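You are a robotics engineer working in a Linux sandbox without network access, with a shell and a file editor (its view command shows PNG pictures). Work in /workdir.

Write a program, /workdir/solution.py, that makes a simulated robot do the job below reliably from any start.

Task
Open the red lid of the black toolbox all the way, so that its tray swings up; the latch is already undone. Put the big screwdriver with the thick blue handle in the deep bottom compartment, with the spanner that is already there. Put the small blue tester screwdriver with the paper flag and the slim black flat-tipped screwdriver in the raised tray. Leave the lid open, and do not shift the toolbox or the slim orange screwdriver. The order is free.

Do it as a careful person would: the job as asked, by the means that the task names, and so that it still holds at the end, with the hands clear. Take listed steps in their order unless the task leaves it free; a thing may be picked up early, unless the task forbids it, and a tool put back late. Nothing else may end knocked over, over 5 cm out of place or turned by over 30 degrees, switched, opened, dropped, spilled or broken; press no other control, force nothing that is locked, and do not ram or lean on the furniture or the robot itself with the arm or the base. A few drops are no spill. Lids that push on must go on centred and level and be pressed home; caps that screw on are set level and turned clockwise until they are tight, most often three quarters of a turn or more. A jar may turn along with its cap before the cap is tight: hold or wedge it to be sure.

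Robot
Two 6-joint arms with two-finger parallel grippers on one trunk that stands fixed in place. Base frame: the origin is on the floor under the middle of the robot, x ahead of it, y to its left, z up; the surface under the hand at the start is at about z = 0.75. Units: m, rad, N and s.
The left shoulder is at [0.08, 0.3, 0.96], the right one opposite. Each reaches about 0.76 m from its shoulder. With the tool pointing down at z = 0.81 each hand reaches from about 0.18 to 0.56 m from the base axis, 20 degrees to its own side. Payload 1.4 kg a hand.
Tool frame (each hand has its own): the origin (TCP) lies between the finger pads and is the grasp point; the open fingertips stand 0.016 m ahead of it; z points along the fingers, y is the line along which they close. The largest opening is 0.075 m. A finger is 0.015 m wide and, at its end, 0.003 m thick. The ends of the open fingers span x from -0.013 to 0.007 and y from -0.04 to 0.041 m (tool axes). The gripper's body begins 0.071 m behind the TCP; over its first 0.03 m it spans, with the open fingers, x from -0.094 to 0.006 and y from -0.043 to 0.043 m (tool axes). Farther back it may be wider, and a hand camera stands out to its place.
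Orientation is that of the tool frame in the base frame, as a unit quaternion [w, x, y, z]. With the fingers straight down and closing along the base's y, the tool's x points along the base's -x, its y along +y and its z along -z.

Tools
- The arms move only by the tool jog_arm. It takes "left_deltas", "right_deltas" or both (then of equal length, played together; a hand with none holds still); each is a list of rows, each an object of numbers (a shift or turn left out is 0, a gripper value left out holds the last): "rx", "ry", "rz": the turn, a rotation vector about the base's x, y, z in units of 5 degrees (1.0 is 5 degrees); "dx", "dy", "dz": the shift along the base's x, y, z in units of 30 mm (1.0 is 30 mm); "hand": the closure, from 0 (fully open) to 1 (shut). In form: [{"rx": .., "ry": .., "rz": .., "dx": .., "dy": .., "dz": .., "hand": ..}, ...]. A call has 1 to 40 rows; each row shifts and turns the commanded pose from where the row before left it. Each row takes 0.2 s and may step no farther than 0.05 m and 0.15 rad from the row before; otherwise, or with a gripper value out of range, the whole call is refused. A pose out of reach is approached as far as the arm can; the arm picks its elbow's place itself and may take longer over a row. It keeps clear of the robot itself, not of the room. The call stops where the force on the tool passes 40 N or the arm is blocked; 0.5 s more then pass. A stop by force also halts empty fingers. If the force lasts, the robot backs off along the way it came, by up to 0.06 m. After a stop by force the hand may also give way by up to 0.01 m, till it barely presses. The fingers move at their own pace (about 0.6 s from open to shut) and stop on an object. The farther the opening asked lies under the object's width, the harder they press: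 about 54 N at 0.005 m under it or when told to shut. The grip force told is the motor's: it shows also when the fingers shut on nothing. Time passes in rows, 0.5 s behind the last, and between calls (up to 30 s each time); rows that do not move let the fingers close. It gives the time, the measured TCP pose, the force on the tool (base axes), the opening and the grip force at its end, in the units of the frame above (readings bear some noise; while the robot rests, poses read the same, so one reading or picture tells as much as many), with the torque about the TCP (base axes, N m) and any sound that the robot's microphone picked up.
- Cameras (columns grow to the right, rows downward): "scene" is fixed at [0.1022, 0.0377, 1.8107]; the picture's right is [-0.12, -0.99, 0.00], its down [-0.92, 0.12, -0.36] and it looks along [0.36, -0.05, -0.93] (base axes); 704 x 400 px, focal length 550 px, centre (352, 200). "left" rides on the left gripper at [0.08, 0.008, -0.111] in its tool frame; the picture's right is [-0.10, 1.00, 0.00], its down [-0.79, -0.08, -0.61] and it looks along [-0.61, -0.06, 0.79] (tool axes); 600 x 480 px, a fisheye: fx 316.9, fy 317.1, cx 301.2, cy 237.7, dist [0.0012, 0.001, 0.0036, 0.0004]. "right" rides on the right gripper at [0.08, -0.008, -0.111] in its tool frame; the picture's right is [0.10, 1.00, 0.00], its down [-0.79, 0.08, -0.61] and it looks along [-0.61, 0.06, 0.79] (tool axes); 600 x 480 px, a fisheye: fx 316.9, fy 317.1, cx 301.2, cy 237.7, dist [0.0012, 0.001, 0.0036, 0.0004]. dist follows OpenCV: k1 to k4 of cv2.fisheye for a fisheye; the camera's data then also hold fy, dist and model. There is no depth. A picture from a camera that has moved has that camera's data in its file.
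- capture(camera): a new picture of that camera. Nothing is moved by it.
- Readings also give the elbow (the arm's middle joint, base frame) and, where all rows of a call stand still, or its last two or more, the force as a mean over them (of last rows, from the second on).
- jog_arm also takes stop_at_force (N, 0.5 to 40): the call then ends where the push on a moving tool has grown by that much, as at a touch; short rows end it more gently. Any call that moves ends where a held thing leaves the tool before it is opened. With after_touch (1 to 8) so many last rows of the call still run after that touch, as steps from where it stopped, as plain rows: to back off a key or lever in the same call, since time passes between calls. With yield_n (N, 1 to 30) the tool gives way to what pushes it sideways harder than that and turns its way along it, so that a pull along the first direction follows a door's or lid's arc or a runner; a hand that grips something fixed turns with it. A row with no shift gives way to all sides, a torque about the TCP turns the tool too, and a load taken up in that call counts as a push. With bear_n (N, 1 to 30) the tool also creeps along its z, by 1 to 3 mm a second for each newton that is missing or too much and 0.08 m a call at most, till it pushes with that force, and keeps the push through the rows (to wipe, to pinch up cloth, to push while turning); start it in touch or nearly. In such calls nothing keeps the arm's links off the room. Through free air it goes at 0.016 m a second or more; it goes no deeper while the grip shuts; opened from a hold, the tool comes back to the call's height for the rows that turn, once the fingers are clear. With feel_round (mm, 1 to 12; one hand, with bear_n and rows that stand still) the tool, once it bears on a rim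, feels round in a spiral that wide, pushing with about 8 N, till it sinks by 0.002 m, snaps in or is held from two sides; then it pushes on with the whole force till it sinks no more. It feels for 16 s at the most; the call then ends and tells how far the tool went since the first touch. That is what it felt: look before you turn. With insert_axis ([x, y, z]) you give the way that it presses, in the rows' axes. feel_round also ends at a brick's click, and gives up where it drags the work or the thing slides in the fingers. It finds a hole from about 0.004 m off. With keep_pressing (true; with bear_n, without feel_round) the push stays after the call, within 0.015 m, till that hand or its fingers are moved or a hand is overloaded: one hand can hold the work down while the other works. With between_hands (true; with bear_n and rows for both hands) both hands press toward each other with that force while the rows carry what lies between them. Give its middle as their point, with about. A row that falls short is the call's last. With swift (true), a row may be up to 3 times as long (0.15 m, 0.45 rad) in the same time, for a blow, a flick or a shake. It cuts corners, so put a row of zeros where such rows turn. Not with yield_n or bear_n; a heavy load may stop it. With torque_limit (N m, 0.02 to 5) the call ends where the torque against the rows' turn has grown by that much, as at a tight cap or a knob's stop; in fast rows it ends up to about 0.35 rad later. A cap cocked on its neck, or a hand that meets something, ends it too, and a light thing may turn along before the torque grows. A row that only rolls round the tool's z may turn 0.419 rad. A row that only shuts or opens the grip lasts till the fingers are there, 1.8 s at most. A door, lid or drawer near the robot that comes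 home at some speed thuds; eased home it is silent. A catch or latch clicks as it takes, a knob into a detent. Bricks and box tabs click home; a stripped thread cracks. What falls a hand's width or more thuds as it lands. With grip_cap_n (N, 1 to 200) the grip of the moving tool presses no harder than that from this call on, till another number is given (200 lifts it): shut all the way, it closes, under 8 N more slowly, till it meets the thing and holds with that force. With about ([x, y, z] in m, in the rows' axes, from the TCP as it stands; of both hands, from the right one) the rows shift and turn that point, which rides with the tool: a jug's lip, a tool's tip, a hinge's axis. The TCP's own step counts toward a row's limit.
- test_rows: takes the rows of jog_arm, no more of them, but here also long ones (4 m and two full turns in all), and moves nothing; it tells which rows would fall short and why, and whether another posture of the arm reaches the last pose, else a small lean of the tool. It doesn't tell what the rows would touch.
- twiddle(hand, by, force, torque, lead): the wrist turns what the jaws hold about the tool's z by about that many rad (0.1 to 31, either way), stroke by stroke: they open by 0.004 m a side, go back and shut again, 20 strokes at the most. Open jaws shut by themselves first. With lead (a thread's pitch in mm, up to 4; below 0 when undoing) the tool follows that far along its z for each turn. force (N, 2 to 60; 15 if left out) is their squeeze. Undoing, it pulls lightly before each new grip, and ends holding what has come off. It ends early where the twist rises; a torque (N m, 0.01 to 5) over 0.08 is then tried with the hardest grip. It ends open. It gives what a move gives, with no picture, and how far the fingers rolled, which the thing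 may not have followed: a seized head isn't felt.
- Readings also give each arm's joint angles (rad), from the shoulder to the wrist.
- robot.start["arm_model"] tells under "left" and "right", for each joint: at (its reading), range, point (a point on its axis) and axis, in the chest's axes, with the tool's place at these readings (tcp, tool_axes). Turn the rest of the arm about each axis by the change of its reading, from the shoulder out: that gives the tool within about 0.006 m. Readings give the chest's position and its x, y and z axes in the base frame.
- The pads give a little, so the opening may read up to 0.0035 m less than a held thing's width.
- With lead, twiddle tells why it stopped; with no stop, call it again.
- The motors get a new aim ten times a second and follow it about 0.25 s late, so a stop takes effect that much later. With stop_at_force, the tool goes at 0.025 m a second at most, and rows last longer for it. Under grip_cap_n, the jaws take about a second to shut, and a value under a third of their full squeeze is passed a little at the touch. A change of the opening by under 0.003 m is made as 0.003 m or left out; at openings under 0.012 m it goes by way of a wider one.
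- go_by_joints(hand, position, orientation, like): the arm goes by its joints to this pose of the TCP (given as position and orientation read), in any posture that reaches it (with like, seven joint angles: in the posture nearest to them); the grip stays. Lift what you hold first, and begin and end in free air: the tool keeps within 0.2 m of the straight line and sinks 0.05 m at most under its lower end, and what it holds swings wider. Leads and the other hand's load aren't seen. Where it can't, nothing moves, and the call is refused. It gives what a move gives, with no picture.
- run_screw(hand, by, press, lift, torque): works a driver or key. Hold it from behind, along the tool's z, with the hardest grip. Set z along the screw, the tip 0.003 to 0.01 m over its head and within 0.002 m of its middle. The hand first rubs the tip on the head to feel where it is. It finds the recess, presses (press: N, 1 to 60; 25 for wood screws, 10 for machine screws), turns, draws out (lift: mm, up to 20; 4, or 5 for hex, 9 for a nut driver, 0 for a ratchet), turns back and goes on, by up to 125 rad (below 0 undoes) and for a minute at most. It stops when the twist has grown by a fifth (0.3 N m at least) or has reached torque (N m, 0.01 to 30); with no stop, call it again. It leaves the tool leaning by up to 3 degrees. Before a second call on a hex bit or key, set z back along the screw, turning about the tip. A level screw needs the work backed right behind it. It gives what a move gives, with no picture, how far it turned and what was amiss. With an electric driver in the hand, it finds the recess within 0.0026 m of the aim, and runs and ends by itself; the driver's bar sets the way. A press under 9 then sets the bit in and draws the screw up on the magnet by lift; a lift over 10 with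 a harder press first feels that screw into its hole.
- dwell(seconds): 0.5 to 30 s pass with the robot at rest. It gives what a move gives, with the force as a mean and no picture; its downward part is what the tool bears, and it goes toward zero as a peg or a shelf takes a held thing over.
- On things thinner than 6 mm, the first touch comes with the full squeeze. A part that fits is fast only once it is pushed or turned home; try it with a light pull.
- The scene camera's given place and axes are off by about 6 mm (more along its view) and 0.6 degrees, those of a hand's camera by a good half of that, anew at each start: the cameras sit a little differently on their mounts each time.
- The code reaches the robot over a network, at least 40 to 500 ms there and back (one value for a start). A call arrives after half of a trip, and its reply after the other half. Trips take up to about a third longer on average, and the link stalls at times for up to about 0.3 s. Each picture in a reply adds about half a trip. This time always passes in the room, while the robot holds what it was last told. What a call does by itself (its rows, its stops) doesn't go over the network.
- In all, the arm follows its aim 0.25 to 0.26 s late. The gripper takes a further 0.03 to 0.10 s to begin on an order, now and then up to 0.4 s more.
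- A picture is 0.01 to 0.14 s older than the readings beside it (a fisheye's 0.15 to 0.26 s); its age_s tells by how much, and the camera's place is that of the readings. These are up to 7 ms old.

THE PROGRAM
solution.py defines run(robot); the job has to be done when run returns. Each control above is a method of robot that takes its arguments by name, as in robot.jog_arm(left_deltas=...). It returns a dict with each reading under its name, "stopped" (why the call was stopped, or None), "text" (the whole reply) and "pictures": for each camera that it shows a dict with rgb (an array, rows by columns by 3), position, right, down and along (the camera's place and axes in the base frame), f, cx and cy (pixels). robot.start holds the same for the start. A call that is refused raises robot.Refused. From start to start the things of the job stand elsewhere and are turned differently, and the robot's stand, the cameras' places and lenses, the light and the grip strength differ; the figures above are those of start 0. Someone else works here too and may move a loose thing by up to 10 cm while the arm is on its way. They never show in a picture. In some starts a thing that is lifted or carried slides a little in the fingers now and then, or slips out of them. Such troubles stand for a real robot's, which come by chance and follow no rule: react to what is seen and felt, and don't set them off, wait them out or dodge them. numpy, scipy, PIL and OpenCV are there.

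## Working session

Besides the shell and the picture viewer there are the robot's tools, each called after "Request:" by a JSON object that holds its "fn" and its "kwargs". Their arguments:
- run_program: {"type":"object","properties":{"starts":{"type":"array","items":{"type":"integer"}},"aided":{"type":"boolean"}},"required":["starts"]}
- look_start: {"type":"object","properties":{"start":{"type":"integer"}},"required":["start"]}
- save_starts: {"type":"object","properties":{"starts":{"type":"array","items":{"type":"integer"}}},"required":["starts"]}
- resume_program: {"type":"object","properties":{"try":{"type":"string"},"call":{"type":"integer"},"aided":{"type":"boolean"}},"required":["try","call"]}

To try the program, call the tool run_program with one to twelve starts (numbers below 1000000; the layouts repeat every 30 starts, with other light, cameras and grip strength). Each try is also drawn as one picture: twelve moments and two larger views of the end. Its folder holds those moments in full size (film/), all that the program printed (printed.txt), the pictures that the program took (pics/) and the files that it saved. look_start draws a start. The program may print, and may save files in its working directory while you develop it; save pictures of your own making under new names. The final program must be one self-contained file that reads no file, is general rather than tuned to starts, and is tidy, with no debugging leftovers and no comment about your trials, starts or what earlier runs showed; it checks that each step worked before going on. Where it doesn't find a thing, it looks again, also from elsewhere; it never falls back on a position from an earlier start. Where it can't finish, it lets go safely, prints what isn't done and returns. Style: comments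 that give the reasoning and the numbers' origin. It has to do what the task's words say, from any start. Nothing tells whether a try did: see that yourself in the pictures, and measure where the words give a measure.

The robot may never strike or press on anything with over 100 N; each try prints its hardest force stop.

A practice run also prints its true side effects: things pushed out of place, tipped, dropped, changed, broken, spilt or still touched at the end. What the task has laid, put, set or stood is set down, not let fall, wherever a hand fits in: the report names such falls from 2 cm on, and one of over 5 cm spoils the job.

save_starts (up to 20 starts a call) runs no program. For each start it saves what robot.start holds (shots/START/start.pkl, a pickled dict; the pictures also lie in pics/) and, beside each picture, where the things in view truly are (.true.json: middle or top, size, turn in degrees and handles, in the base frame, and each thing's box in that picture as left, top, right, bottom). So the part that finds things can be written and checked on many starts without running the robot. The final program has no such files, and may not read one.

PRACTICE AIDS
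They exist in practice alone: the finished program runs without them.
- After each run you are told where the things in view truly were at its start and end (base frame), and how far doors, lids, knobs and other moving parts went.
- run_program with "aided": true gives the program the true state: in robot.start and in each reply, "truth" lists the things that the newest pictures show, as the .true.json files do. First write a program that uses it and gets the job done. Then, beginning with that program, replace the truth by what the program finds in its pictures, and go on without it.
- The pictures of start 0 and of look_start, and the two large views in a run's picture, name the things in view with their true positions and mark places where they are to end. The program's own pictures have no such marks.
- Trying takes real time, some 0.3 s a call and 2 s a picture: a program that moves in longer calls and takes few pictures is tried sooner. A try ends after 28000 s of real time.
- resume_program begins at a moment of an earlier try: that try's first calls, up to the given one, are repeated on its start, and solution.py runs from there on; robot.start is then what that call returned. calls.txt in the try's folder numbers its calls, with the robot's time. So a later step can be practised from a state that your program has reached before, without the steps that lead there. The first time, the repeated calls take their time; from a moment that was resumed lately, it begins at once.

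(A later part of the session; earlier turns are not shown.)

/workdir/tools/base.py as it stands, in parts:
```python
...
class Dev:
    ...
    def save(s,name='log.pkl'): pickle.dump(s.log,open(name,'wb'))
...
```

```bash
cd /workdir && sed -n 800,1200p solution.py
```

```text
            self.slide(p, R)

    def set_opening(self, opening):
        self.send([{'hand': float(np.clip(1 - opening / FULL_OPENING, 0, 1))}])

    def close_on(self, thickness):
        """The lower finger of a leaning hand rises as it closes. So it closes slowly, and the hand sinks meanwhile."""
        openings = np.linspace(self.opening(), thickness + 0.004, 5)
        sink = (openings[0] - openings[-1]) / 2 * abs(self.pose()[1][2, 1])
        self.aim = self.aim[0] - sink * UP, self.aim[1]
        self.send([{'dz': -sink / 4 / 0.03, 'hand': 1 - opening / FULL_OPENING} for opening in openings[1:].tolist()])
        self.set_opening(0)


class World:
    """What is known of the toolbox, the screwdrivers and the robot's own errors.

    x holds the box's x, y and heading, the scene camera's shift and turn, and each arm's joint errors. It is the state
    of a Kalman filter whose measurements are the box's edges in the pictures.
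    """

    def __init__(self, robot):
        self.robot, self.reply = robot, robot.start
        self.x = np.zeros(33)                           # the cameras' spreads are those of the data sheet
        self.covariance = np.diag(np.r_[0.03, 0.03, 0.1, 0.006, 0.006, 0.01, [0.6 * DEG] * 3,
                                        FIXED_ERROR, LOOSE_ERROR, FIXED_ERROR, LOOSE_ERROR] ** 2)
        self.arms = [Arm(self, 'left', 9), Arm(self, 'right', 21)]
        self.tools = screwdrivers()
        self.is_found = self.is_open = False
        self.lid_turns = 0
        self.scene = self.overview = None               # the scene camera's last view, and the bare table in it
        self.handled = None                             # the screwdriver that has been gripped since
        self.fields = {state: DistanceField(state) for state in (False, True)}
        self.solids = {state: box_solids(state) for state in (False, True)}

    def from_box(self, points):
        return np.r_[self.x[:2], TABLE] + points @ turn(2, self.x[2]).T

    def to_box(self, points):
        return (points - np.r_[self.x[:2], TABLE]) @ turn(2, self.x[2])

    def is_stowed(self, tool):
        """Whether it lies where it belongs, with neither end out over a wall by more than a view may err: 8 mm."""
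        if tool.bay != tool.goal:
            return False
        ends, walls = self.to_box(tool.ends())[:, :2], np.transpose(tool.goal.walls[:2]) * MM
        return bool(((ends > walls[0] - 0.008) & (ends < walls[1] + 0.008)).all())

    def adopt(self, x, covariance):
        """Takes over a refined estimate. The screwdrivers were seen together with the box, so they go along with it."""
        places = [(tool, self.to_box(tool.middle), tool.heading - self.x[2]) for tool in self.tools if tool.bay]
        self.x, self.covariance = x, covariance
        for tool, middle, heading in places:
            tool.middle, tool.heading = self.from_box(middle), heading + x[2]

    def forget(self, arm, distance):
        """The loose errors that were learnt in one posture fade as the arm leaves it; over 0.7 rad to a third."""
        kept = np.ones(33)
        kept[arm.loose] = np.exp(-distance / 0.7)
        self.x = self.x * kept
        self.covariance = self.covariance * np.outer(kept, kept)
        self.covariance[arm.loose, arm.loose] += np.diag((1 - kept[arm.loose] ** 2) * LOOSE_ERROR ** 2)

    def doubt_box(self, distance):
        """The box may have moved by about this much."""
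        self.covariance[:3, :3] += np.diag([1, 1, 16]) * distance ** 2

    def gaps(self, arm, q, balls, ignore=None, grounded=None):
        """The room round each of these balls on the hand, and round the arm.

        If the hand is grounded in a bay, its fingers are meant to touch the floor there, which then does not count.
        """
        points, radii = arm.cover(q, balls)
        local = self.to_box(points)
        if grounded:
            local[..., :FINGER_BALLS, 2] = np.maximum(local[..., :FINGER_BALLS, 2], grounded.clutter * MM + 0.018)
        room = np.minimum(local[..., 2], self.fields[self.is_open](local))
        for tool in self.tools:
            if tool.bay and tool is not ignore:
                # To brush against one that is already in the box does no harm.
                room = np.minimum(room, tool.distance(points) + 0.006 * (tool.bay != TABLETOP))
        return room - radii

    def place(self, view, x, in_box=False):
        """Puts the view where the estimate x has its camera, in the base frame or in the box's."""
        if view.arm is None:
            view.eye, view.axes = view.given[0] + x[3:6], view.given[1] @ spin(x[6:9]).T
        else:
            p, R, _ = forward(view.arm.side, view.reading + view.arm.error(x))
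            view.eye, view.axes = p + R @ view.arm.mount[0], view.arm.mount[1] @ R.T
        if in_box:
            view.eye, view.axes = (view.eye - np.r_[x[:2], TABLE]) @ turn(2, x[2]), view.axes @ turn(2, x[2])

    def capture(self, arm=None):
        """A new picture from that arm's camera, or from the scene camera, with the robot masked out."""
        name = arm.name if arm else 'scene'
        view = View(self.robot.capture(camera=name)['pictures'][name], arm)
        self.place(view, self.x)
        for other in self.arms:
            p, R, links = forward(other.side, other.posture())
            if other is arm:
                for part in hand_parts(arm.opening()):
                    view.hide(p + part @ R.T, 4)
            elif arm is None:
                pad = int(0.06 * view.lens['f'] / norm(view.eye - links[0]))
                for part in ([shoulder(other.side), links[0]], links[:2], [*links[1:], p, p + R @ CAMERA]):
                    view.hide(np.array(part), pad)
        return view

    def fit_box(self, view, guess, is_open):
        """An arm that has not yet seen the box may be 25 mm off; any other view is good to 8 mm."""
        slack = 0.025 if view.arm and not view.arm.knows_box else 0.008
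        fit = fit_edges(view, lambda x: self.place(view, x, True),
                        lambda slack: box_edges(view, self.solids[is_open], slack), guess, self.covariance, slack)
        self.place(view, self.x)
        return fit

    def look(self, arm, enough=100):
        """A picture from the hand. If it shows enough of the box's outline as expected, that refines the estimate."""
        view = self.capture(arm)
        x, covariance, good, share = self.fit_box(view, self.x, self.is_open)
        view.shows_box = good >= 40 and share > 0.45
        view.fits = view.shows_box and good >= (enough if share < 0.8 else 50)      # a glimpse may be a shadow's edge
        if view.fits:
            self.adopt(x, covariance)
            arm.knows_box = True
            self.place(view, x)
        return view

    def sight(self, view, tool):
        """Finds a screwdriver in a close view, and tells whether it still lies where it was seen from above.

        Its place beside the box is known to 3 mm from there, so it is a landmark too, where little of the box shows.
        """
        score, middle, heading = spot(view, tool, TABLETOP, tool.handle(), 0.04)
        if score < SEEN or np.cos(heading - tool.heading) < np.cos(12 * DEG):
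            return False
        ray = view.axes @ (middle + tool.grip * turn(2, heading)[:, 0] - view.eye)
        known, own_axes = self.to_box(tool.handle()), turn(2, heading - self.x[2])[:, :2]

        def miss(x):                                    # along the handle and across it
            self.place(view, x, True)
            way = ray @ view.axes
            return (view.eye + way * (known[2] - view.eye[2]) / way[2] - known) @ own_axes

        off = miss(self.x)
        slope = np.array([miss(self.x + nudge) - off for nudge in 1e-6 * np.eye(len(self.x))]).T / 1e-6
        weight = np.linalg.inv(slope @ self.covariance @ slope.T + np.diag([0.005, 0.003]) ** 2)
        if off @ weight @ off > 5 ** 2:         # five times what the errors explain: it has been moved
            return False
        gain = self.covariance @ slope.T @ weight
        self.adopt(self.x - gain @ off, self.covariance - gain @ slope @ self.covariance)
        tool.heading = heading                  # this view places it well across the handle, but poorly along it
        tool.middle = self.from_box(known + own_axes @ (miss(self.x) * [0.5, 1])) - tool.grip * tool.axis()
        return True

    def recognise_box(self, view):
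        """Seeks the box afresh in a view from above, both shut and open. The wrong model misses most of its edges."""
        self.doubt_box(0.02)
        fits = []
        for is_open in (False, True):
            for box in (find_box(view, self.solids[is_open]), self.x[:3] if self.is_found else None):
                if box is not None:
                    x, covariance, good, share = self.fit_box(view, np.r_[box, self.x[3:]], is_open)
                    if good >= 70 and share > 0.55:
                        fits.append((good * share, x, covariance, is_open))
        if fits:
            _, x, covariance, self.is_open = max(fits, key=lambda fit: fit[0])
            self.adopt(x, covariance)
            self.place(view, x)
            self.is_found = True
        return bool(fits)

    def hide_box(self, view):
        for solid in self.solids[self.is_open]:
            view.hide(self.from_box(solid.corners), 3)
        view.hide(self.from_box(np.array(list(product(*np.reshape(LATCH, (3, 2))))) * MM), 3)


# ---------------------------------------------------------------------------------------------------------- planning
# Costs are scaled so that 1 is a mild drawback; from TOO_COSTLY on, something would touch or be out of reach.

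STAND_OFF = 0.04        # a grasp is approached straight along the fingers from this far
LET_GO = 0.008          # the fingers open by this much to let go
TRAVEL_GAP = 0.04       # kept from everything on the way; covers the errors of an arm that has not yet seen the box
TOO_COSTLY = 50
DETOUR = 3              # the cost of setting a screwdriver down on the table and taking it anew
GRASP_RANGE = np.array([[-35 * DEG, -30 * DEG, -0.015], [42 * DEG, 30 * DEG, 0.008]])


def crowding(gaps, wanted):
    """Cost of passing closer than wanted: 1 for 4 mm too close, and steep under 3 mm from touching."""
    return (over(wanted - gaps).max(-1) / 0.004) ** 2 + (over(np.minimum(wanted, 0.003) - gaps).max(-1) / 0.001) ** 2


def spread(tool):
    """The opening for a grasp: 10 mm to spare on either side."""
    return tool.thickness + 0.02


def grasp_pose(tool, flip, x, lying=None):
    """The pose at which the shut fingers hold the handle, their lowest corner on what it lies on.

    x: the hand's pitch and lean, and its shift along the handle. lying: (middle, heading), if not the present ones.
    """
    middle, heading = lying or (tool.middle, tool.heading)
    pitch, lean, shift = np.moveaxis(x, -1, 0)
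    R = attitude(heading + flip * np.pi, pitch, lean)
    inward = attitude(heading + flip * np.pi, 0.0, lean)[..., 2]
    tip = TIP_CORNERS[0] + np.clip(0.5 - pitch, 0, 1)[..., None] * (TIP_CORNERS[1] - TIP_CORNERS[0])
    radius = tool.thickness / 2
    depth = (radius - (radius + 0.002) * abs(np.sin(lean))) / np.cos(lean)
    depth -= 0.006 * np.sin(abs(pitch)) * over(1 - 2 * abs(pitch))      # the corner is this much lower than tip
    taken = middle + (tool.grip + shift)[..., None] * turn(2, heading)[..., 0]
    return taken + depth[..., None] * inward - apply(R, tip), R


def in_hand(tool, p, R):
    """The screwdriver's middle and axis in the tool frame, once the fingers have centred it."""
    back = np.swapaxes(R, -1, -2)
    taken, axis = apply(back, tool.handle() - p), unit(back @ tool.axis() * [1, 0, 1])
    return taken * [1, 0, 1] - tool.grip * axis, axis


def grasp_style(tool, x):
    """Leaning lifts one fingertip off the table, which a slim handle bears badly."""
    return ((x / [0.6, 0.12 + 6 * tool.thickness, 0.01]) ** 2).sum(-1)


def grasp_cost(world, arm, tool, flip, x, lying=None):
    """Judges the grasp and its stand-off. 16 mm of room cover the errors of an arm that sees little of the box."""
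    p, R = grasp_pose(tool, flip, x, lying)
    cost, bay = grasp_style(tool, x), TABLETOP if lying else tool.bay
    if bay == TABLETOP:                         # the camera is to see the handle past the box before the hand goes down
        ray = apply(R, arm.mount[0] - STAND_OFF * UP)[..., None, :] * np.linspace(0.15, 1, 7)[:, None]
        room = DistanceField.to_blocks(world.to_box(p[..., None, :] + ray), BULK).min(-1)
        cost = cost + (over(0.008 - room) / 0.003) ** 2
    for back in (0, STAND_OFF):
        q = arm.joints(p - back * R[..., 2], R)
        cost = cost + arm.strain(q) + crowding(world.gaps(arm, q, hand_balls(spread(tool)), tool, bay), 0.016)
    return cost


def laid(world, tool, bay, flip, x):
    """The screwdriver's middle and heading once it lies at x."""
    return (world.from_box(vec(x[..., 0], x[..., 1], bay.floor * MM + tool.thickness / 2)),
            world.x[2] + (0.5 + flip) * np.pi + x[..., 3])


def lay_pose(world, tool, hold, bay, flip, x):
    """x: the screwdriver's middle (x, y) in the box frame, its gap to the floor, its skew and dip, the hand's lean."""
    middle, heading = laid(world, tool, bay, flip, x)
    own_y = vec(0, np.sign(-hold[1][..., 0]), 0)
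    own = np.stack(np.broadcast_arrays(hold[1], own_y, np.cross(hold[1], own_y)), -2)
    R = turn(2, heading) @ turn(1, x[..., 4]) @ turn(0, x[..., 5]) @ own
    return middle + x[..., 2:3] * UP - apply(R, hold[0]), R


def lay_range(bay):
    """The bounds of x. Only where the hand fits in no deeper is the gap more than some 12 mm."""
    return np.array([*bay.middles, (3, 40), (-bay.skew, bay.skew), (-17, 17), (-70, 70)]).T * np.repeat([MM, DEG], 3)


def lay_cost(world, arm, tool, hold, bay, flip, x):
    """Judges a place to lay it. With the box in full view the arm is good to 5 mm, so 11 mm of room are enough."""
    p, R = lay_pose(world, tool, hold, bay, flip, x)
    load, hand = tool.balls(*hold), hand_balls(tool.thickness + LET_GO)
    balls = np.concatenate([np.broadcast_to(hand, load.shape[:-2] + hand.shape), load], -2)
    cost = ((x[:, [2, 4, 5]] / [0.007, 0.1, 0.6]) ** 2).sum(-1)
    if bay == TABLETOP:                         # 15 pixels inside the bare table, where it will be seen again
        pixels = world.overview.project(p[:, None] + load[..., :3] @ np.swapaxes(R, -1, -2))
        cost += (over(15 - View.sample(world.overview.inland, pixels)).max(-1) / 2) ** 2
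    else:
        middle, heading = laid(world, tool, bay, flip, x)
        axis = turn(2, heading)[..., 0]
        lying, handle = tool.balls(middle, axis), world.to_box(middle + tool.grip * axis)
        off_lane = abs(handle[:, :1] - np.array(bay.lanes) * MM).min(-1)
        cost += 20 * np.tanh((off_lane / 0.04) ** 2)    # bounded, since it is only a wish
        cost += (x[:, 3] / 0.3) ** 2 + ((x[:, 1] - np.mean(bay.middles[1]) * MM) / 0.04) ** 2
        for other in world.tools:
            if other.bay == bay and other is not tool:  # beside it, not on top of it
                cost += (over(0.004 + lying[..., 3] - other.distance(lying[..., :3])).max(-1) / 0.005) ** 2
    for back in (0, 0.025):
        q = arm.joints(p - back * R[..., 2], R)
        gaps = world.gaps(arm, q, balls, tool)  # the hand's body counts most, since it would shove the box
        cost += arm.strain(q) + crowding(gaps, 0.011) + crowding(gaps[:, FINGER_BALLS:len(hand)], 0.011)
    return cost


@dataclass
class Carry:
    """A plan to take a screwdriver and lay it down. The flips turn the hand and the laid tool end for end."""
    cost: float
    arm: Arm
    grasp_flip: int
    grasp: np.ndarray
    bay: Bay
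    lay_flip: int
    lay: np.ndarray


def plan_stowing(world, arm, tool, grasp_flip, lay_flip, reach_it=True):
    """The best grasp and place together, since the grasp decides how the hand will stand in the box."""
    def cost(x):
        hold = in_hand(tool, *grasp_pose(tool, grasp_flip, x[:, :3]))
        taking = grasp_cost(world, arm, tool, grasp_flip, x[:, :3]) if reach_it else grasp_style(tool, x[:, :3])
        return taking + lay_cost(world, arm, tool, hold, tool.goal, lay_flip, x[:, 3:])

    total, x = search(cost, *np.hstack([GRASP_RANGE, lay_range(tool.goal)]), samples=600)
    return Carry(total, arm, grasp_flip, x[:3], tool.goal, lay_flip, x[3:])


def plan_relay(world, tool):
    """A move to a place on the table from which the best grasp for the box can be had, by either hand."""
    last = min((plan_stowing(world, arm, tool, a, b, False) for arm in world.arms for a in (0, 1) for b in (0, 1)),
               key=lambda plan: plan.cost)
    plans = []
    for arm, flip in product(world.arms, (0, 1)):
        taking, grasp = search(lambda x: grasp_cost(world, arm, tool, flip, x), *GRASP_RANGE)
        if taking < TOO_COSTLY:
            hold = in_hand(tool, *grasp_pose(tool, flip, grasp))
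            passing, lay = search(lambda x: lay_cost(world, arm, tool, hold, TABLETOP, 0, x) + grasp_cost(
                world, last.arm, tool, last.grasp_flip, last.grasp, laid(world, tool, TABLETOP, 0, x)),
                *lay_range(TABLETOP), samples=1500)
            plans.append(Carry(taking + passing + last.cost + DETOUR, arm, flip, grasp, TABLETOP, 0, lay))
    return plans


def plan_carry(world, tool, may_relay):
    """The best of all direct ways. A detour costs about 12 with its extra grasp, so only then is one looked for."""
    plans = [plan_stowing(world, arm, tool, a, b) for arm in world.arms for a in (0, 1) for b in (0, 1)]
    if may_relay and min(plan.cost for plan in plans) > 12:
        plans += plan_relay(world, tool)
    best = min(plans, key=lambda plan: plan.cost)
    if best.cost > TOO_COSTLY:
        raise Setback(f'no way was found to carry {tool.name}')
    return best


def plan_laying(world, arm):
    """Where the hand can leave what it holds: in its place if that can be had, or else on the table."""
    for bay in (arm.tool.goal, TABLETOP):
        for flip in (0, 1):
            total, x = search(lambda x: lay_cost(world, arm, arm.tool, arm.hold, bay, flip, x), *lay_range(bay))
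            if total < TOO_COSTLY * 0.7:
                return Carry(total, arm, None, None, bay, flip, x)
    raise Setback(f'no place was found to lay {arm.tool.name}')


def view_posture(world, arm, target, distance, elevation, bearing=None):
    """A posture from which the hand's camera has target in the free half of its picture, about as asked."""
    def postures(x):
        sight = turn(2, x[:, 0]) @ turn(1, x[:, 1] - np.pi / 2) @ DOWN @ turn(2, x[:, 3])
        R = sight @ turn(1, 15 * DEG)                   # the fingers hide what lies over 30 degrees off their axis
        return arm.joints(target - x[:, 2:3] * sight[..., 2] - R @ arm.mount[0], R)

    def cost(x):
        q = postures(x)
        wishes = ((x - [bearing or 0, elevation, distance, 0]) / [2 if bearing is None else 0.4, 0.15, 0.04, 1]) ** 2
        return wishes.sum(-1) + arm.strain(q) + crowding(world.gaps(arm, q, arm.balls()), TRAVEL_GAP + 0.015)

    total, x = search(cost, [-2, 20 * DEG, 0.2, -1.5], [2, 100 * DEG, 0.6, 1.5])
    return total, postures(x[None])[0]


# The lid's catch is 8 mm deep, and under it there are 9 mm of room above the hanging latch. The hand is held level
# with its jaws open one above the other, and the lower fingertip goes into that room. It does not slide on the lid
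# until that is half open, so it has to follow the catch's own arc, or it would drag the box along. After that it
# pushes on the lid's inside; at about 85 degrees the lid tips over and settles wide open.
HOOK_WAIT, HOOK_NEAR, HOOK_IN = np.array([[-125, 0, 100], [-90, 0, 91], [-71, 0, 91]]) * MM
HOOK_ARC = HINGE + (LID_RADIUS + MM) * turn(1, np.array([2, 6, 12, 20, 30, 40, 50]) * DEG) @ [-1, 0, 0]
HOOK_PUSH = np.array([[10, 0, 207], [60, 0, 207], [125, 0, 197]]) * MM


def hook_pose(world, x, points):
    """The poses that put the lower fingertip's leading corner at these points.

    x: the hand's heading at the catch and over the tray, its pitch and its roll.
    """
    first, last, pitch, roll = np.moveaxis(x, -1, 0)[..., None]
    R = attitude(first + (last - first) * np.clip(points[:, 0] / 0.1, 0, 1), pitch) @ turn(2, roll)
    corner = np.where(R[..., 0, :1] > 0, *TIP_CORNERS) - vec(0, np.sign(R[..., 2, 1]) * FULL_OPENING / 2, 0)
    return world.from_box(points - apply(R, corner)), turn(2, world.x[2]) @ R


def plan_hook(world):
    """The arm and the hand's angles with which the lid is opened best."""
    def cost(arm, x):
        p, R = hook_pose(world, x, np.array([HOOK_WAIT, HOOK_IN, HOOK_ARC[-1], HOOK_PUSH[-1]]))
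        # The lid is 35 mm deep, so the hand's body has to stay farther than that behind the pushing fingertip.
        body = world.to_box(p[:, -1:] + apply(R[:, -1:], BODY_BALLS[:, :3]))[..., 0] + BODY_BALLS[:, 3]
        style = ((x[:, :3] - [0, 0, 87 * DEG]) / [0.25, 0.4, 0.1]) ** 2
        return style.sum(-1) + arm.strain(arm.joints(p, R)).sum(-1) + crowding(HOOK_PUSH[-1, 0] - body, 0.05)

    low, high = [-0.55, -0.55, 80 * DEG], [0.55, 0.55, 90 * DEG]
    plans = [(*search(lambda x: cost(arm, x), [*low, roll], [*high, roll], 100, 1), arm)
             for arm in world.arms for roll in (-np.pi / 2, np.pi / 2)]
    total, x, arm = min(plans, key=lambda plan: plan[0])
    if total > TOO_COSTLY:
        raise Setback('the lid is out of reach')
    return arm, x
```

```bash
cd /workdir && sed -n 1200,1600p solution.py
```

```text
    return arm, x


def plan_route(world, arm, goal):
    """Postures, a row apart, from the present one to goal, and the room that is left at each."""
    ends, balls = np.array([arm.posture(), goal]), arm.balls()
    end_gaps, end_points = world.gaps(arm, ends, balls), arm.cover(ends, balls)[0]
    knots = np.r_[0, 0, 0, np.linspace(0, 1, 4), 1, 1, 1]

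    def bends(count):
        """Shares of the way, closer near the ends where it is tight, and the weights of four bends at each."""
        shares = (1 - np.cos(np.linspace(0, np.pi, count))) / 2
        weights = BSpline.design_matrix(shares, knots, 3).toarray()[:, 1:-1]
        return lambda x: ends[0] + shares[:, None] * (ends[1] - ends[0]) + weights @ x.reshape(*x.shape[:-1], 4, 6)

    def faults(q):
        # The room that is asked for round each ball grows, as it moves away, from what it has at either end.
        away = norm(arm.cover(q, balls)[0][..., None, :, :] - end_points)
        wanted = np.minimum((end_gaps - 0.002 + 0.3 * away).min(-2), TRAVEL_GAP)
        gaps = world.gaps(arm, q, balls)
        return gaps, wanted, over(arm.strain(q) - arm.strain(ends).max())

    def cost(x):
        gaps, wanted, strain = faults(coarse(x))
        short = (over(wanted - gaps).max(-1) / 0.007) ** 2
        tight = (over(np.minimum(wanted, 0.013) - gaps).max(-1) / 0.0006) ** 2      # a moving arm strays by 9 mm
        return (short + tight + strain).mean(-1) + (x ** 2).sum(-1)

    coarse, fine, best = bends(24), bends(200), None
    for raised, folded in ((0, 0), (0.3, 0), (0.6, 0.3), (0.3, 0.7)):      # first guesses: shoulder back, elbow in
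        x = np.tile([0, -raised - folded / 2, folded, raised / 2 - folded / 2, 0, 0], 4)
        total, x = lowest(cost, np.full(24, -1.5), np.full(24, 1.5), [x], 60)
        gaps, wanted, _ = faults(fine(x))
        if (gaps > np.minimum(wanted, 0.013) - 0.004).all() and (best is None or total < best[0]):
            best = total, fine(x), gaps.min(-1)
        if best and best[0] < 3:
            break
    if best is None:
        raise Setback(f'no free way was found for the {arm.name} arm')
    _, q, room = best
    p, R, _ = forward(arm.side, q)
    steps = np.maximum(norm(np.diff(p, axis=0)), 0.3 * norm(rotvec(R[1:] @ np.swapaxes(R[:-1], 1, 2))))
    rows = np.r_[0, np.cumsum(steps / np.clip(0.7 * room[1:], 0.007, 0.03))]            # slow where it is tight
    chosen = np.searchsorted(rows, np.linspace(0, rows[-1], int(rows[-1]) + 2)[1:]).clip(0, len(q) - 1)
    return q[chosen], room[chosen]


# ----------------------------------------------------------------------------------------------------------- the job

PARKED = np.array([1.3, 0.3, 1.3, 1.15, 0, 0])          # swung out to the side, 0.2 m over the table
AHEAD = np.array([0.5, 0.0, TABLE + 0.1])               # the middle of what the hands can reach
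ROUNDS = 24                                             # the job takes five if nothing goes wrong
TURNS = 6                                               # tries for each screwdriver, and for the lid
# The table from its near edge to beyond the hands' reach.
WORK_AREA = np.array([[x, y, TABLE] for x in (0.21, 0.8) for y in (-0.8, 0.8)])
# Where a hand camera looks for what the scene camera misses: beside the box, before it, behind it, farther off, in it.
HAUNTS = np.array([[0, 270, 0], [0, -270, 0], [-190, 0, 0], [170, 200, 0], [170, -200, 0],
                   [-120, 420, 0], [-120, -420, 0], [0, 0, 50]]) * MM


def mirrored(arm, q):
    return q * [arm.side, 1, 1, 1, arm.side, arm.side]


def travel(world, arm, goal):
    if norm(goal - arm.posture()) > 0.03:
        arm.follow(plan_route(world, arm, goal)[0])


def park(world, but=None):
    """One arm works at a time; the other one waits at the side."""
    for arm in world.arms:
        if arm is not but and norm(mirrored(arm, PARKED) - arm.posture()) > 0.2:
            travel(world, arm, mirrored(arm, PARKED))


def clear_the_view(world, arm):
    """Nothing is known yet of what lies under the hand, so it goes straight up before it swings aside."""
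    arm.is_aside = True
    arm.calibrate(world.robot.start)
    p, R = arm.pose()
    arm.slide(p + 0.07 * UP, R, 0.02)
    way = np.linspace(arm.posture(), mirrored(arm, PARKED), 19)
    for part in (way[1:9], way[9:]):
        arm.follow(part)
        if arm.mount_support < 140:                     # of some 150 points: something dark was behind the fingers
            arm.calibrate(world.robot.capture(camera=arm.name))


def look_at_box(world, arm):
    """From the front and 0.4 m away the whole outline is in view, which ties this arm's readings to the box."""
    for distance, elevation in ((0.38, 45 * DEG), (0.45, 60 * DEG)):
        travel(world, arm, view_posture(world, arm, world.from_box(0.08 * UP), distance, elevation, 0)[1])
        if world.look(arm).fits:
            return
    raise Setback(f'the {arm.name} hand does not see the toolbox as expected')


def look_down(world, target):
    """A picture from 0.28 m above target, by the arm that gets there best."""
    ways = [(*view_posture(world, arm, target, 0.28, 85 * DEG), arm) for arm in world.arms]
    _, q, arm = min(ways, key=lambda way: way[0])
    park(world, arm)
    if not arm.knows_box:
        look_at_box(world, arm)
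    travel(world, arm, q)
    return world.look(arm)


def identify(view, tools, bay, centre, reach, enough):
    """Places those of the tools that the view shows in that bay. The best match is settled first, and masked."""
    tools = list(tools)
    while tools:
        (score, middle, heading), tool = max(((spot(view, tool, bay, centre, reach), tool) for tool in tools),
                                             key=lambda match: match[0][0])
        if score < enough:
            break
        tool.bay, tool.middle, tool.heading, tool.score = bay, middle, heading, score
        view.hide_tool(tool)
        tools.remove(tool)


def view_of(world, view, bay):
    """The part of a view in which that bay's floor shows."""
    if bay == TABLETOP:
        view = copy(view) if view.arm else view.through(WORK_AREA, 0)
        world.hide_box(view)
        return view
    for z in (bay.floor + 8, bay.walls[2]):
        view = view.through(world.from_box(bay.corners(z)), 4)
    if view.ground == 'table':
        view.ground = 'box'
    if bay == BOTTOM:
        view.hide(world.from_box(np.vstack([TRAY.corners(TRAY.floor), TRAY.corners(TRAY.walls[2])])), 0)
    return view


def find_on_table(world, view, tools, centre, reach):
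    """Places those of the tools that lie within reach of centre. Returns the view of the bare table round them."""
    view = view_of(world, view, TABLETOP)
    span = np.linspace(-reach, reach, 20) / 2
    view.hide_off_table(vec(centre[0] + span[:, None], centre[1] + span, TABLE))
    for tool in world.tools:
        if tool.bay == TABLETOP and tool not in tools:
            view.hide_tool(tool)
    identify(copy(view), tools, TABLETOP, centre, reach, SURE if view.arm else SEEN)
    return view


def find_in_box(world, view, tool):
    """The box's own edges match by up to 0.55, and its dark grooves match a black handle by up to 0.75."""
    enough = 0.8 if view.ground != 'change' and 'black' in tool.colour else SURE
    for bay in (tool.goal, BOTTOM if tool.goal == TRAY else TRAY):
        if tool.bay != tool.goal:
            identify(view_of(world, view, bay), [tool], bay, world.from_box(bay.corners(0).mean(0)), 0.13,
                     max(enough, tool.score if tool.bay else 0))


def survey(world):
    """Finds the box and the screwdrivers, with both arms out of the way."""
    park(world)
    view = world.capture()
    if not world.recognise_box(view):
        for arm in world.arms:
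            travel(world, arm, view_posture(world, arm, AHEAD, 0.45, 60 * DEG, 0)[1])
            recognised = world.recognise_box(world.capture(arm))
            park(world)
            if recognised:
                break
        else:
            raise Setback('the toolbox was not recognised')
        world.place(view, world.x)
    # The orange one keeps its place if it is out of sight; the others may have been moved, and must be seen anew.
    for tool in world.tools:
        if tool is world.handled or (tool.goal and tool.bay == TABLETOP):
            tool.bay = None
    held = [arm.tool for arm in world.arms]
    tools = [tool for tool in world.tools if tool.bay in (None, TABLETOP) and tool not in held]
    world.overview = find_on_table(world, view, tools, world.from_box(0 * UP), 0.6)
    world.overview.inland = cv2.distanceTransform(world.overview.free, cv2.DIST_L2, 3)
    if world.handled and world.handled not in held:     # it counts as stowed only once it is seen in the box
        find_in_box(world, view.since(world.scene), world.handled)
        world.handled = None
    world.scene = view


def hunt(world, tool):
    """Looks for it from close by: where it seemed to be, where it left the hand, and then all round."""
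    clues = [place for place in (tool.middle if tool.bay else None, tool.left_at) if place is not None]
    tool.bay = None
    for target in (*clues, *world.from_box(HAUNTS)):
        view = look_down(world, target)
        if (abs(world.to_box(target) - [0.03, 0, 0]) < [0.095, 0.13, 1]).all():     # over the box or its tray
            for other in world.tools:
                if other.bay:
                    view.hide_tool(other)
            find_in_box(world, view, tool)
        else:
            find_on_table(world, view, [other for other in world.tools if not other.bay], target, 0.2)
        if tool.bay:
            return
    raise Setback(f'{tool.name} was not found')


def open_lid(world):
    """Closes in on the catch with a look at each stop, since the fingertip has to hit it within 4 mm."""
    arm, x = plan_hook(world)
    look_at_box(world, arm)
    arm.set_opening(FULL_OPENING)

    def pose(point):
        p, R = hook_pose(world, x, point[None])
        return p[0], R[0]

    travel(world, arm, arm.joints(*pose(HOOK_WAIT)))
    for point in (HOOK_WAIT, HOOK_NEAR, HOOK_NEAR):
        arm.settle(*pose(point))
        if not world.look(arm, 60).fits:                # so close, only the front of the box is in view
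            raise Setback('the catch is not where it was expected')
    arm.settle(*pose(HOOK_NEAR), 0.001)
    arm.slide(*pose((HOOK_NEAR + HOOK_IN) / 2))
    arm.slide(*pose(HOOK_IN), 0.005)
    for point in HOOK_ARC:
        arm.slide(*pose(point), 0.007)
    world.is_open = True                                # for the way back; the next survey tells whether it is
    for point in HOOK_PUSH:
        arm.slide(*pose(point), 0.012, free=False)
    arm.slide(*pose(HOOK_PUSH[0] - [0.06, 0, 0]), 0.012)


def touch_down(arm, p, R, down):
    """Lowers the fingertips in steps of 3 mm until they stall 7 mm behind their aim, which takes about 5 N."""
    aimed, reached = -0.012, p[2] - arm.pose()[0][2]    # depths under p
    while aimed < 0.02:
        before, aimed = reached, max(aimed, reached) + 0.003        # a joint that breaks free may run ahead
        arm.follow([arm.joints(p + aimed * down, R)], free=False)
        reached = p[2] - arm.pose()[0][2]
        if abs(reached - before) < 0.0012 and aimed - reached > 0.007:
            break


def take(world, tool, plan):
    """Goes to the screwdriver, makes sure that it is still there, grips it and lifts it."""
    arm = plan.arm
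    park(world, arm)
    if not arm.knows_box:
        look_at_box(world, arm)
    arm.set_opening(spread(tool))
    p, R = grasp_pose(tool, plan.grasp_flip, plan.grasp)
    travel(world, arm, arm.joints(p - STAND_OFF * R[:, 2], R))
    for _ in range(3):
        view = world.look(arm)
        # If it is missing here twice and found again from above each time, it is just hard to see from here.
        if tool.bay == TABLETOP and not world.sight(view_of(world, view, TABLETOP), tool) and tool.tries % 3:
            raise Setback(f'{tool.name} is not where it was seen')
        p, R = grasp_pose(tool, plan.grasp_flip, plan.grasp)
        if norm(p - STAND_OFF * R[:, 2] - arm.pose()[0]) < 0.012:
            break
        arm.settle(p - STAND_OFF * R[:, 2], R, 0.005)
    down = R[:, 2] - (R[:, 2] @ tool.axis()) * tool.axis()      # keeps the handle midway between the fingers
    down /= -down[2]
    arm.slide(p - 0.025 * down, R)
    arm.settle(p - 0.015 * down, R, 0.003)
    if tool.bay == TRAY:                                # the tray hangs on links and is not to be pressed
        arm.settle(p - 0.002 * down, R)
    else:                                               # heights are known to 5 mm, too little for a slim handle
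        touch_down(arm, p, R, down)
        if tool.thickness > 0.02:                       # for a thick one the fingertips need not keep pressing
            arm.slide(*arm.pose())
    arm.close_on(tool.thickness)
    reached, R = arm.pose()
    arm.tool, arm.hold = tool, in_hand(tool, reached + (reached[2] - p[2]) * down, R)
    if not arm.holds():
        arm.tool = None
        arm.set_opening(spread(tool))
    arm.slide(reached - STAND_OFF * R[:, 2], R)
    if arm.tool is None:
        raise Setback(f'{tool.name} was missed')
    tool.bay, tool.tries, world.handled = None, 0, tool


def check_hold(arm):
    if not arm.holds():
        tool, arm.tool = arm.tool, None
        tool.left_at = np.r_[arm.pose()[0][:2], TABLE]
        raise Setback(f'{tool.name} has left the hand')


def lay(world, plan, just_surveyed=False):
    """Carries what the hand holds to its place, lets go of it there and backs off."""
    arm, tool = plan.arm, plan.arm.tool

    def pose():
        _, plan.lay = lowest(lambda x: lay_cost(world, arm, tool, arm.hold, plan.bay, plan.lay_flip, x),
                             *lay_range(plan.bay), [plan.lay])
        return lay_pose(world, tool, arm.hold, plan.bay, plan.lay_flip, plan.lay)

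    # The way is broken for a look before it gets tight, and again just short of its end.
    check_hold(arm)
    world.look(arm)
    postures, room = plan_route(world, arm, arm.joints(*pose()))
    arm.follow(postures[:np.flatnonzero(room >= min(0.025, room.max()))[-1] + 1])
    check_hold(arm)
    if not world.look(arm).shows_box and plan.bay != TABLETOP and not just_surveyed:
        raise Setback('the toolbox is not where it was expected')
    p, R = pose()
    travel(world, arm, arm.joints(p - 0.015 * R[:, 2], R))
    check_hold(arm)
    world.look(arm)
    p, R = lay_pose(world, tool, arm.hold, plan.bay, plan.lay_flip, plan.lay)
    arm.slide(p, R, 0.006)
    check_hold(arm)
    arm.set_opening(arm.opening() + LET_GO + 0.002)
    arm.tool, tool.bay = None, plan.bay
    tool.middle, tool.heading = laid(world, tool, plan.bay, plan.lay_flip, plan.lay)
    tool.left_at = tool.middle
    arm.slide(p - 0.025 * R[:, 2], R, 0.008)


def unstowed(world):
    return [tool for tool in world.tools if tool.goal and not world.is_stowed(tool)]


def next_step(world):
    """Does what is due, judging by a fresh look. Returns whether there was anything left to try."""
    for arm in world.arms:
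        if not arm.is_aside:
            clear_the_view(world, arm)
        if arm.tool:
            check_hold(arm)
    survey(world)
    for arm in world.arms:
        if arm.tool:
            lay(world, plan_laying(world, arm), just_surveyed=True)
            return True
    if not world.is_open:
        world.lid_turns += 1
        if world.lid_turns <= TURNS:
            open_lid(world)
        return world.lid_turns <= TURNS
    left = [tool for tool in unstowed(world) if tool.turns < TURNS]
    if left:
        tool = min(left, key=lambda tool: tool.turns // 3)      # one that keeps failing lets the others go first
        tool.turns += 1
        if tool.bay != TABLETOP or tool.score < SURE or tool.tries:
            hunt(world, tool)
        if not world.is_stowed(tool):
            tool.tries += 1
            plan = plan_carry(world, tool, tool.turns < TURNS - 1)
            take(world, tool, plan)
            lay(world, plan)
    return bool(left)


def let_go(arm):
    """The last resort: lowers what the hand holds until it touches, leaves it there and rises again."""
    p, R = arm.pose()
    with suppress(Setback):
        arm.send([{'dz': (TABLE + 0.015 - p[2]) / 0.03 / 40}] * 40, stop_at_force=8)
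    arm.set_opening(arm.opening() + LET_GO)
    arm.tool = None
    arm.slide(p, R)


def run(robot):
    """Each round begins with both arms parked and a look from above, which also checks the round before it."""
    world = World(robot)
    for _ in range(ROUNDS):
        try:
            if not next_step(world):
                break
        except Setback as setback:
            print(f'Setback: {setback}.')
    else:                                               # out of rounds in the middle of a step
        with suppress(Setback):
            for arm in world.arms:
                if arm.tool:
                    let_go(arm)
            survey(world)
    undone = [] if world.is_open else ['the lid is not open']
    undone += [f'{tool.name} was not seen in its place' for tool in unstowed(world)]
    if undone:
        print(f'Not done: {"; ".join(undone)}.')
    else:
        print('Done: the lid is open and the screwdrivers are in their places.')
```

```bash
cd /workdir && ls runs/030_start989230/pics | tr '\n' ' '; echo; ls runs/030_start556787/pics | tr '\n' ' '; echo; cat tools/build.sh; cat tools/lg.sh; sed -n 1,40p tools/ov.py; ls tools src
```

```text
000_left.json 000_left.png 000_right.json 000_right.png 000_scene.json 000_scene.png 003_left.json 003_left.png 008_right.json 008_right.png 011_scene.json 011_scene.png 014_right.json 014_right.png 018_right.json 018_right.png 020_right.json 020_right.png 025_right.json 025_right.png 048_scene.json 048_scene.png 051_left.json 051_left.png 055_left.json 055_left.png 057_left.json 057_left.png 075_left.json 075_left.png 078_left.json 078_left.png 080_left.json 080_left.png 087_scene.json 087_scene.png 090_left.json 090_left.png 092_scene.json 092_scene.png 096_left.json 096_left.png 098_scene.json 098_scene.png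 100_left.json 100_left.png 103_left.json 103_left.png 107_right.json 107_right.png 111_left.json 111_left.png 113_left.json 113_left.png 117_left.json 117_left.png 130_left.json 130_left.png 132_left.json 132_left.png 134_left.json 134_left.png 140_scene.json 140_scene.png 141_scene.json 141_scene.png 144_right.json 144_right.png 159_right.json 159_right.png 162_right.json 162_right.png 164_right.json 164_right.png 170_scene.json 170_scene.png 172_left.json 172_left.png 175_scene.json 175_scene.png 177_left.json 177_left.png 179_left.json 179_left.png 182_left.json 182_left.png 185_right.json 185_right.png 189_left.json 189_left.png 191_left.json 191_left.png 195_right.json 195_right.png 198_left.json 198_left.png 202_right.json 202_right.png 205_left.json 205_left.png 208_scene.json 208_scene.png 
000_left.json 000_left.png 000_right.json 000_right.png 000_scene.json 000_scene.png 003_left.json 003_left.png 008_right.json 008_right.png 011_scene.json 011_scene.png 014_left.json 014_left.png 019_left.json 019_left.png 022_left.json 022_left.png 023_left.json 023_left.png 043_scene.json 043_scene.png 047_left.json 047_left.png 064_left.json 064_left.png 067_left.json 067_left.png 069_left.json 069_left.png 077_scene.json 077_scene.png 081_left.json 081_left.png 094_left.json 094_left.png 097_left.json 097_left.png 099_left.json 099_left.png 105_scene.json 105_scene.png 107_right.json 107_right.png 110_right.json 110_right.png 114_left.json 114_left.png 118_right.json 118_right.png 120_right.json 120_right.png 124_left.json 124_left.png 128_right.json 128_right.png 132_left.json 132_left.png 135_right.json 135_right.png 138_right.json 138_right.png 140_scene.json 140_scene.png 142_right.json 142_right.png 146_left.json 146_left.png 150_right.json 150_right.png 152_right.json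 152_right.png 156_left.json 156_left.png 159_right.json 159_right.png 163_left.json 163_left.png 166_right.json 166_right.png 169_right.json 169_right.png 171_scene.json 171_scene.png 174_right.json 174_right.png 188_right.json 188_right.png 190_right.json 190_right.png 192_right.json 192_right.png 198_scene.json 198_scene.png 200_right.json 200_right.png 204_left.json 204_left.png 207_right.json 207_right.png 209_right.json 209_right.png 213_left.json 213_left.png 216_right.json 216_right.png 220_left.json 220_left.png 223_right.json 223_right.png 225_right.json 225_right.png 228_scene.json 228_scene.png 230_right.json 230_right.png 233_left.json 233_left.png 237_right.json 237_right.png 239_right.json 239_right.png 242_left.json 242_left.png 246_right.json 246_right.png 249_left.json 249_left.png 252_right.json 252_right.png 255_right.json 255_right.png 257_scene.json 257_scene.png 259_right.json 259_right.png 262_left.json 262_left.png 266_right.json 266_right.png 268_right.json 268_right.png 271_left.json 271_left.png 274_right.json 274_right.png 278_left.json 278_left.png 281_right.json 281_right.png 283_right.json 283_right.png 285_scene.json 285_scene.png 
#!/bin/bash
# build.sh [dev]: joins the parts into solution.py
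cd /workdir
python3 - "$@" <<'P'
import sys,glob
parts=[open(f).read().strip('\n') for f in sorted(glob.glob('src/[a-e]_*.py'))]
s='\n\n\n'.join(parts)+'\n'
open('/tmp/core.py','w').write(s)
for extra in sys.argv[1:]: s+='\n\n'+open(f'tools/{extra}.py').read()
open('solution.py','w').write(s)
P
#!/bin/bash
# lg.sh RUN FROM TO [pattern]
awk -F'[][ ]+' -v a=$2 -v b=$3 '{n=$2+0} n>=a && n<=b' /workdir/runs/$1/log.txt | grep -E "${4:-.}" | sed -E 's/^\[ *([0-9]+) +[0-9]+s\]/\1/; s/ [0-9.]+s$//; s/array//; s/ lid -?0.0//; s/ lid 120.0//' | tr -s ' ' | cut -c1-${W:-150}
"""ov.py RUN:n ...: overlays from several runs"""
import sys; sys.path.insert(0,'tools')
from over import *
ims=[]
for a in sys.argv[1:]:
    run,n=a.split(':'); d,L=load(run); e=min(L,key=lambda e:abs(e['n']-int(n)))
    im=draw(*restore(d,e)); cv2.putText(im,f"{run} {e['n']}",(5,15),0,0.5,(255,255,0)); ims.append(im)
sheet(ims,cols=2)
src:
a_geometry.py
b_vision.py
c_robot.py
d_plan.py
e_job.py

tools:
L.pkl
ba.py
base.py
build.sh
cal.py
cam.py
dev.py
e1.py
e2.py
e3.py
e4.py
e5.py
e6.py
e7.py
e8.py
fault.py
fingers.py
fit.py
fit2.py
kin.py
lg.sh
mk.sh
mont.py
moved.py
ov.py
over.py
plans.py
plot.py
shape.py
shape2.py
shape3.py
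truth_table.py
```

```bash
cd /workdir && python3 - <<'P'
from PIL import Image, ImageDraw
def sheet(files,out,cols=2,crop=None,scale=1):
    ims=[]
    for f in files:
        im=Image.open(f).convert('RGB')
        if crop and 'scene' in f: im=im.crop(crop).resize(((crop[2]-crop[0])*3,(crop[3]-crop[1])*3),Image.LANCZOS)
        im=im.point(lambda v:int(255*(v/255)**0.65))
        ImageDraw.Draw(im).text((5,5),f.split('/')[1][4:]+' '+f.split('/')[-1],fill=(255,255,0))
        ims.append(im)
    w=max(i.width for i in ims);h=max(i.height for i in ims)
    S=Image.new('RGB',(w*cols,h*((len(ims)+cols-1)//cols)))
    for k,i in enumerate(ims): S.paste(i,(k%cols*w,k//cols*h))
    S.save(out)
d='runs/030_start556787/pics/'
sheet([d+f for f in ('099_left.png','110_right.png','077_scene.png','105_scene.png')],'pics/a.png',crop=(280,90,480,250))
d='runs/030_start989230/pics/'
sheet([d+f for f in ('134_left.png','164_right.png','172_left.png','205_left.png','140_scene.png','208_scene.png')],'pics/b.png',crop=(250,100,450,260))
P
```

```text
(no output)
```

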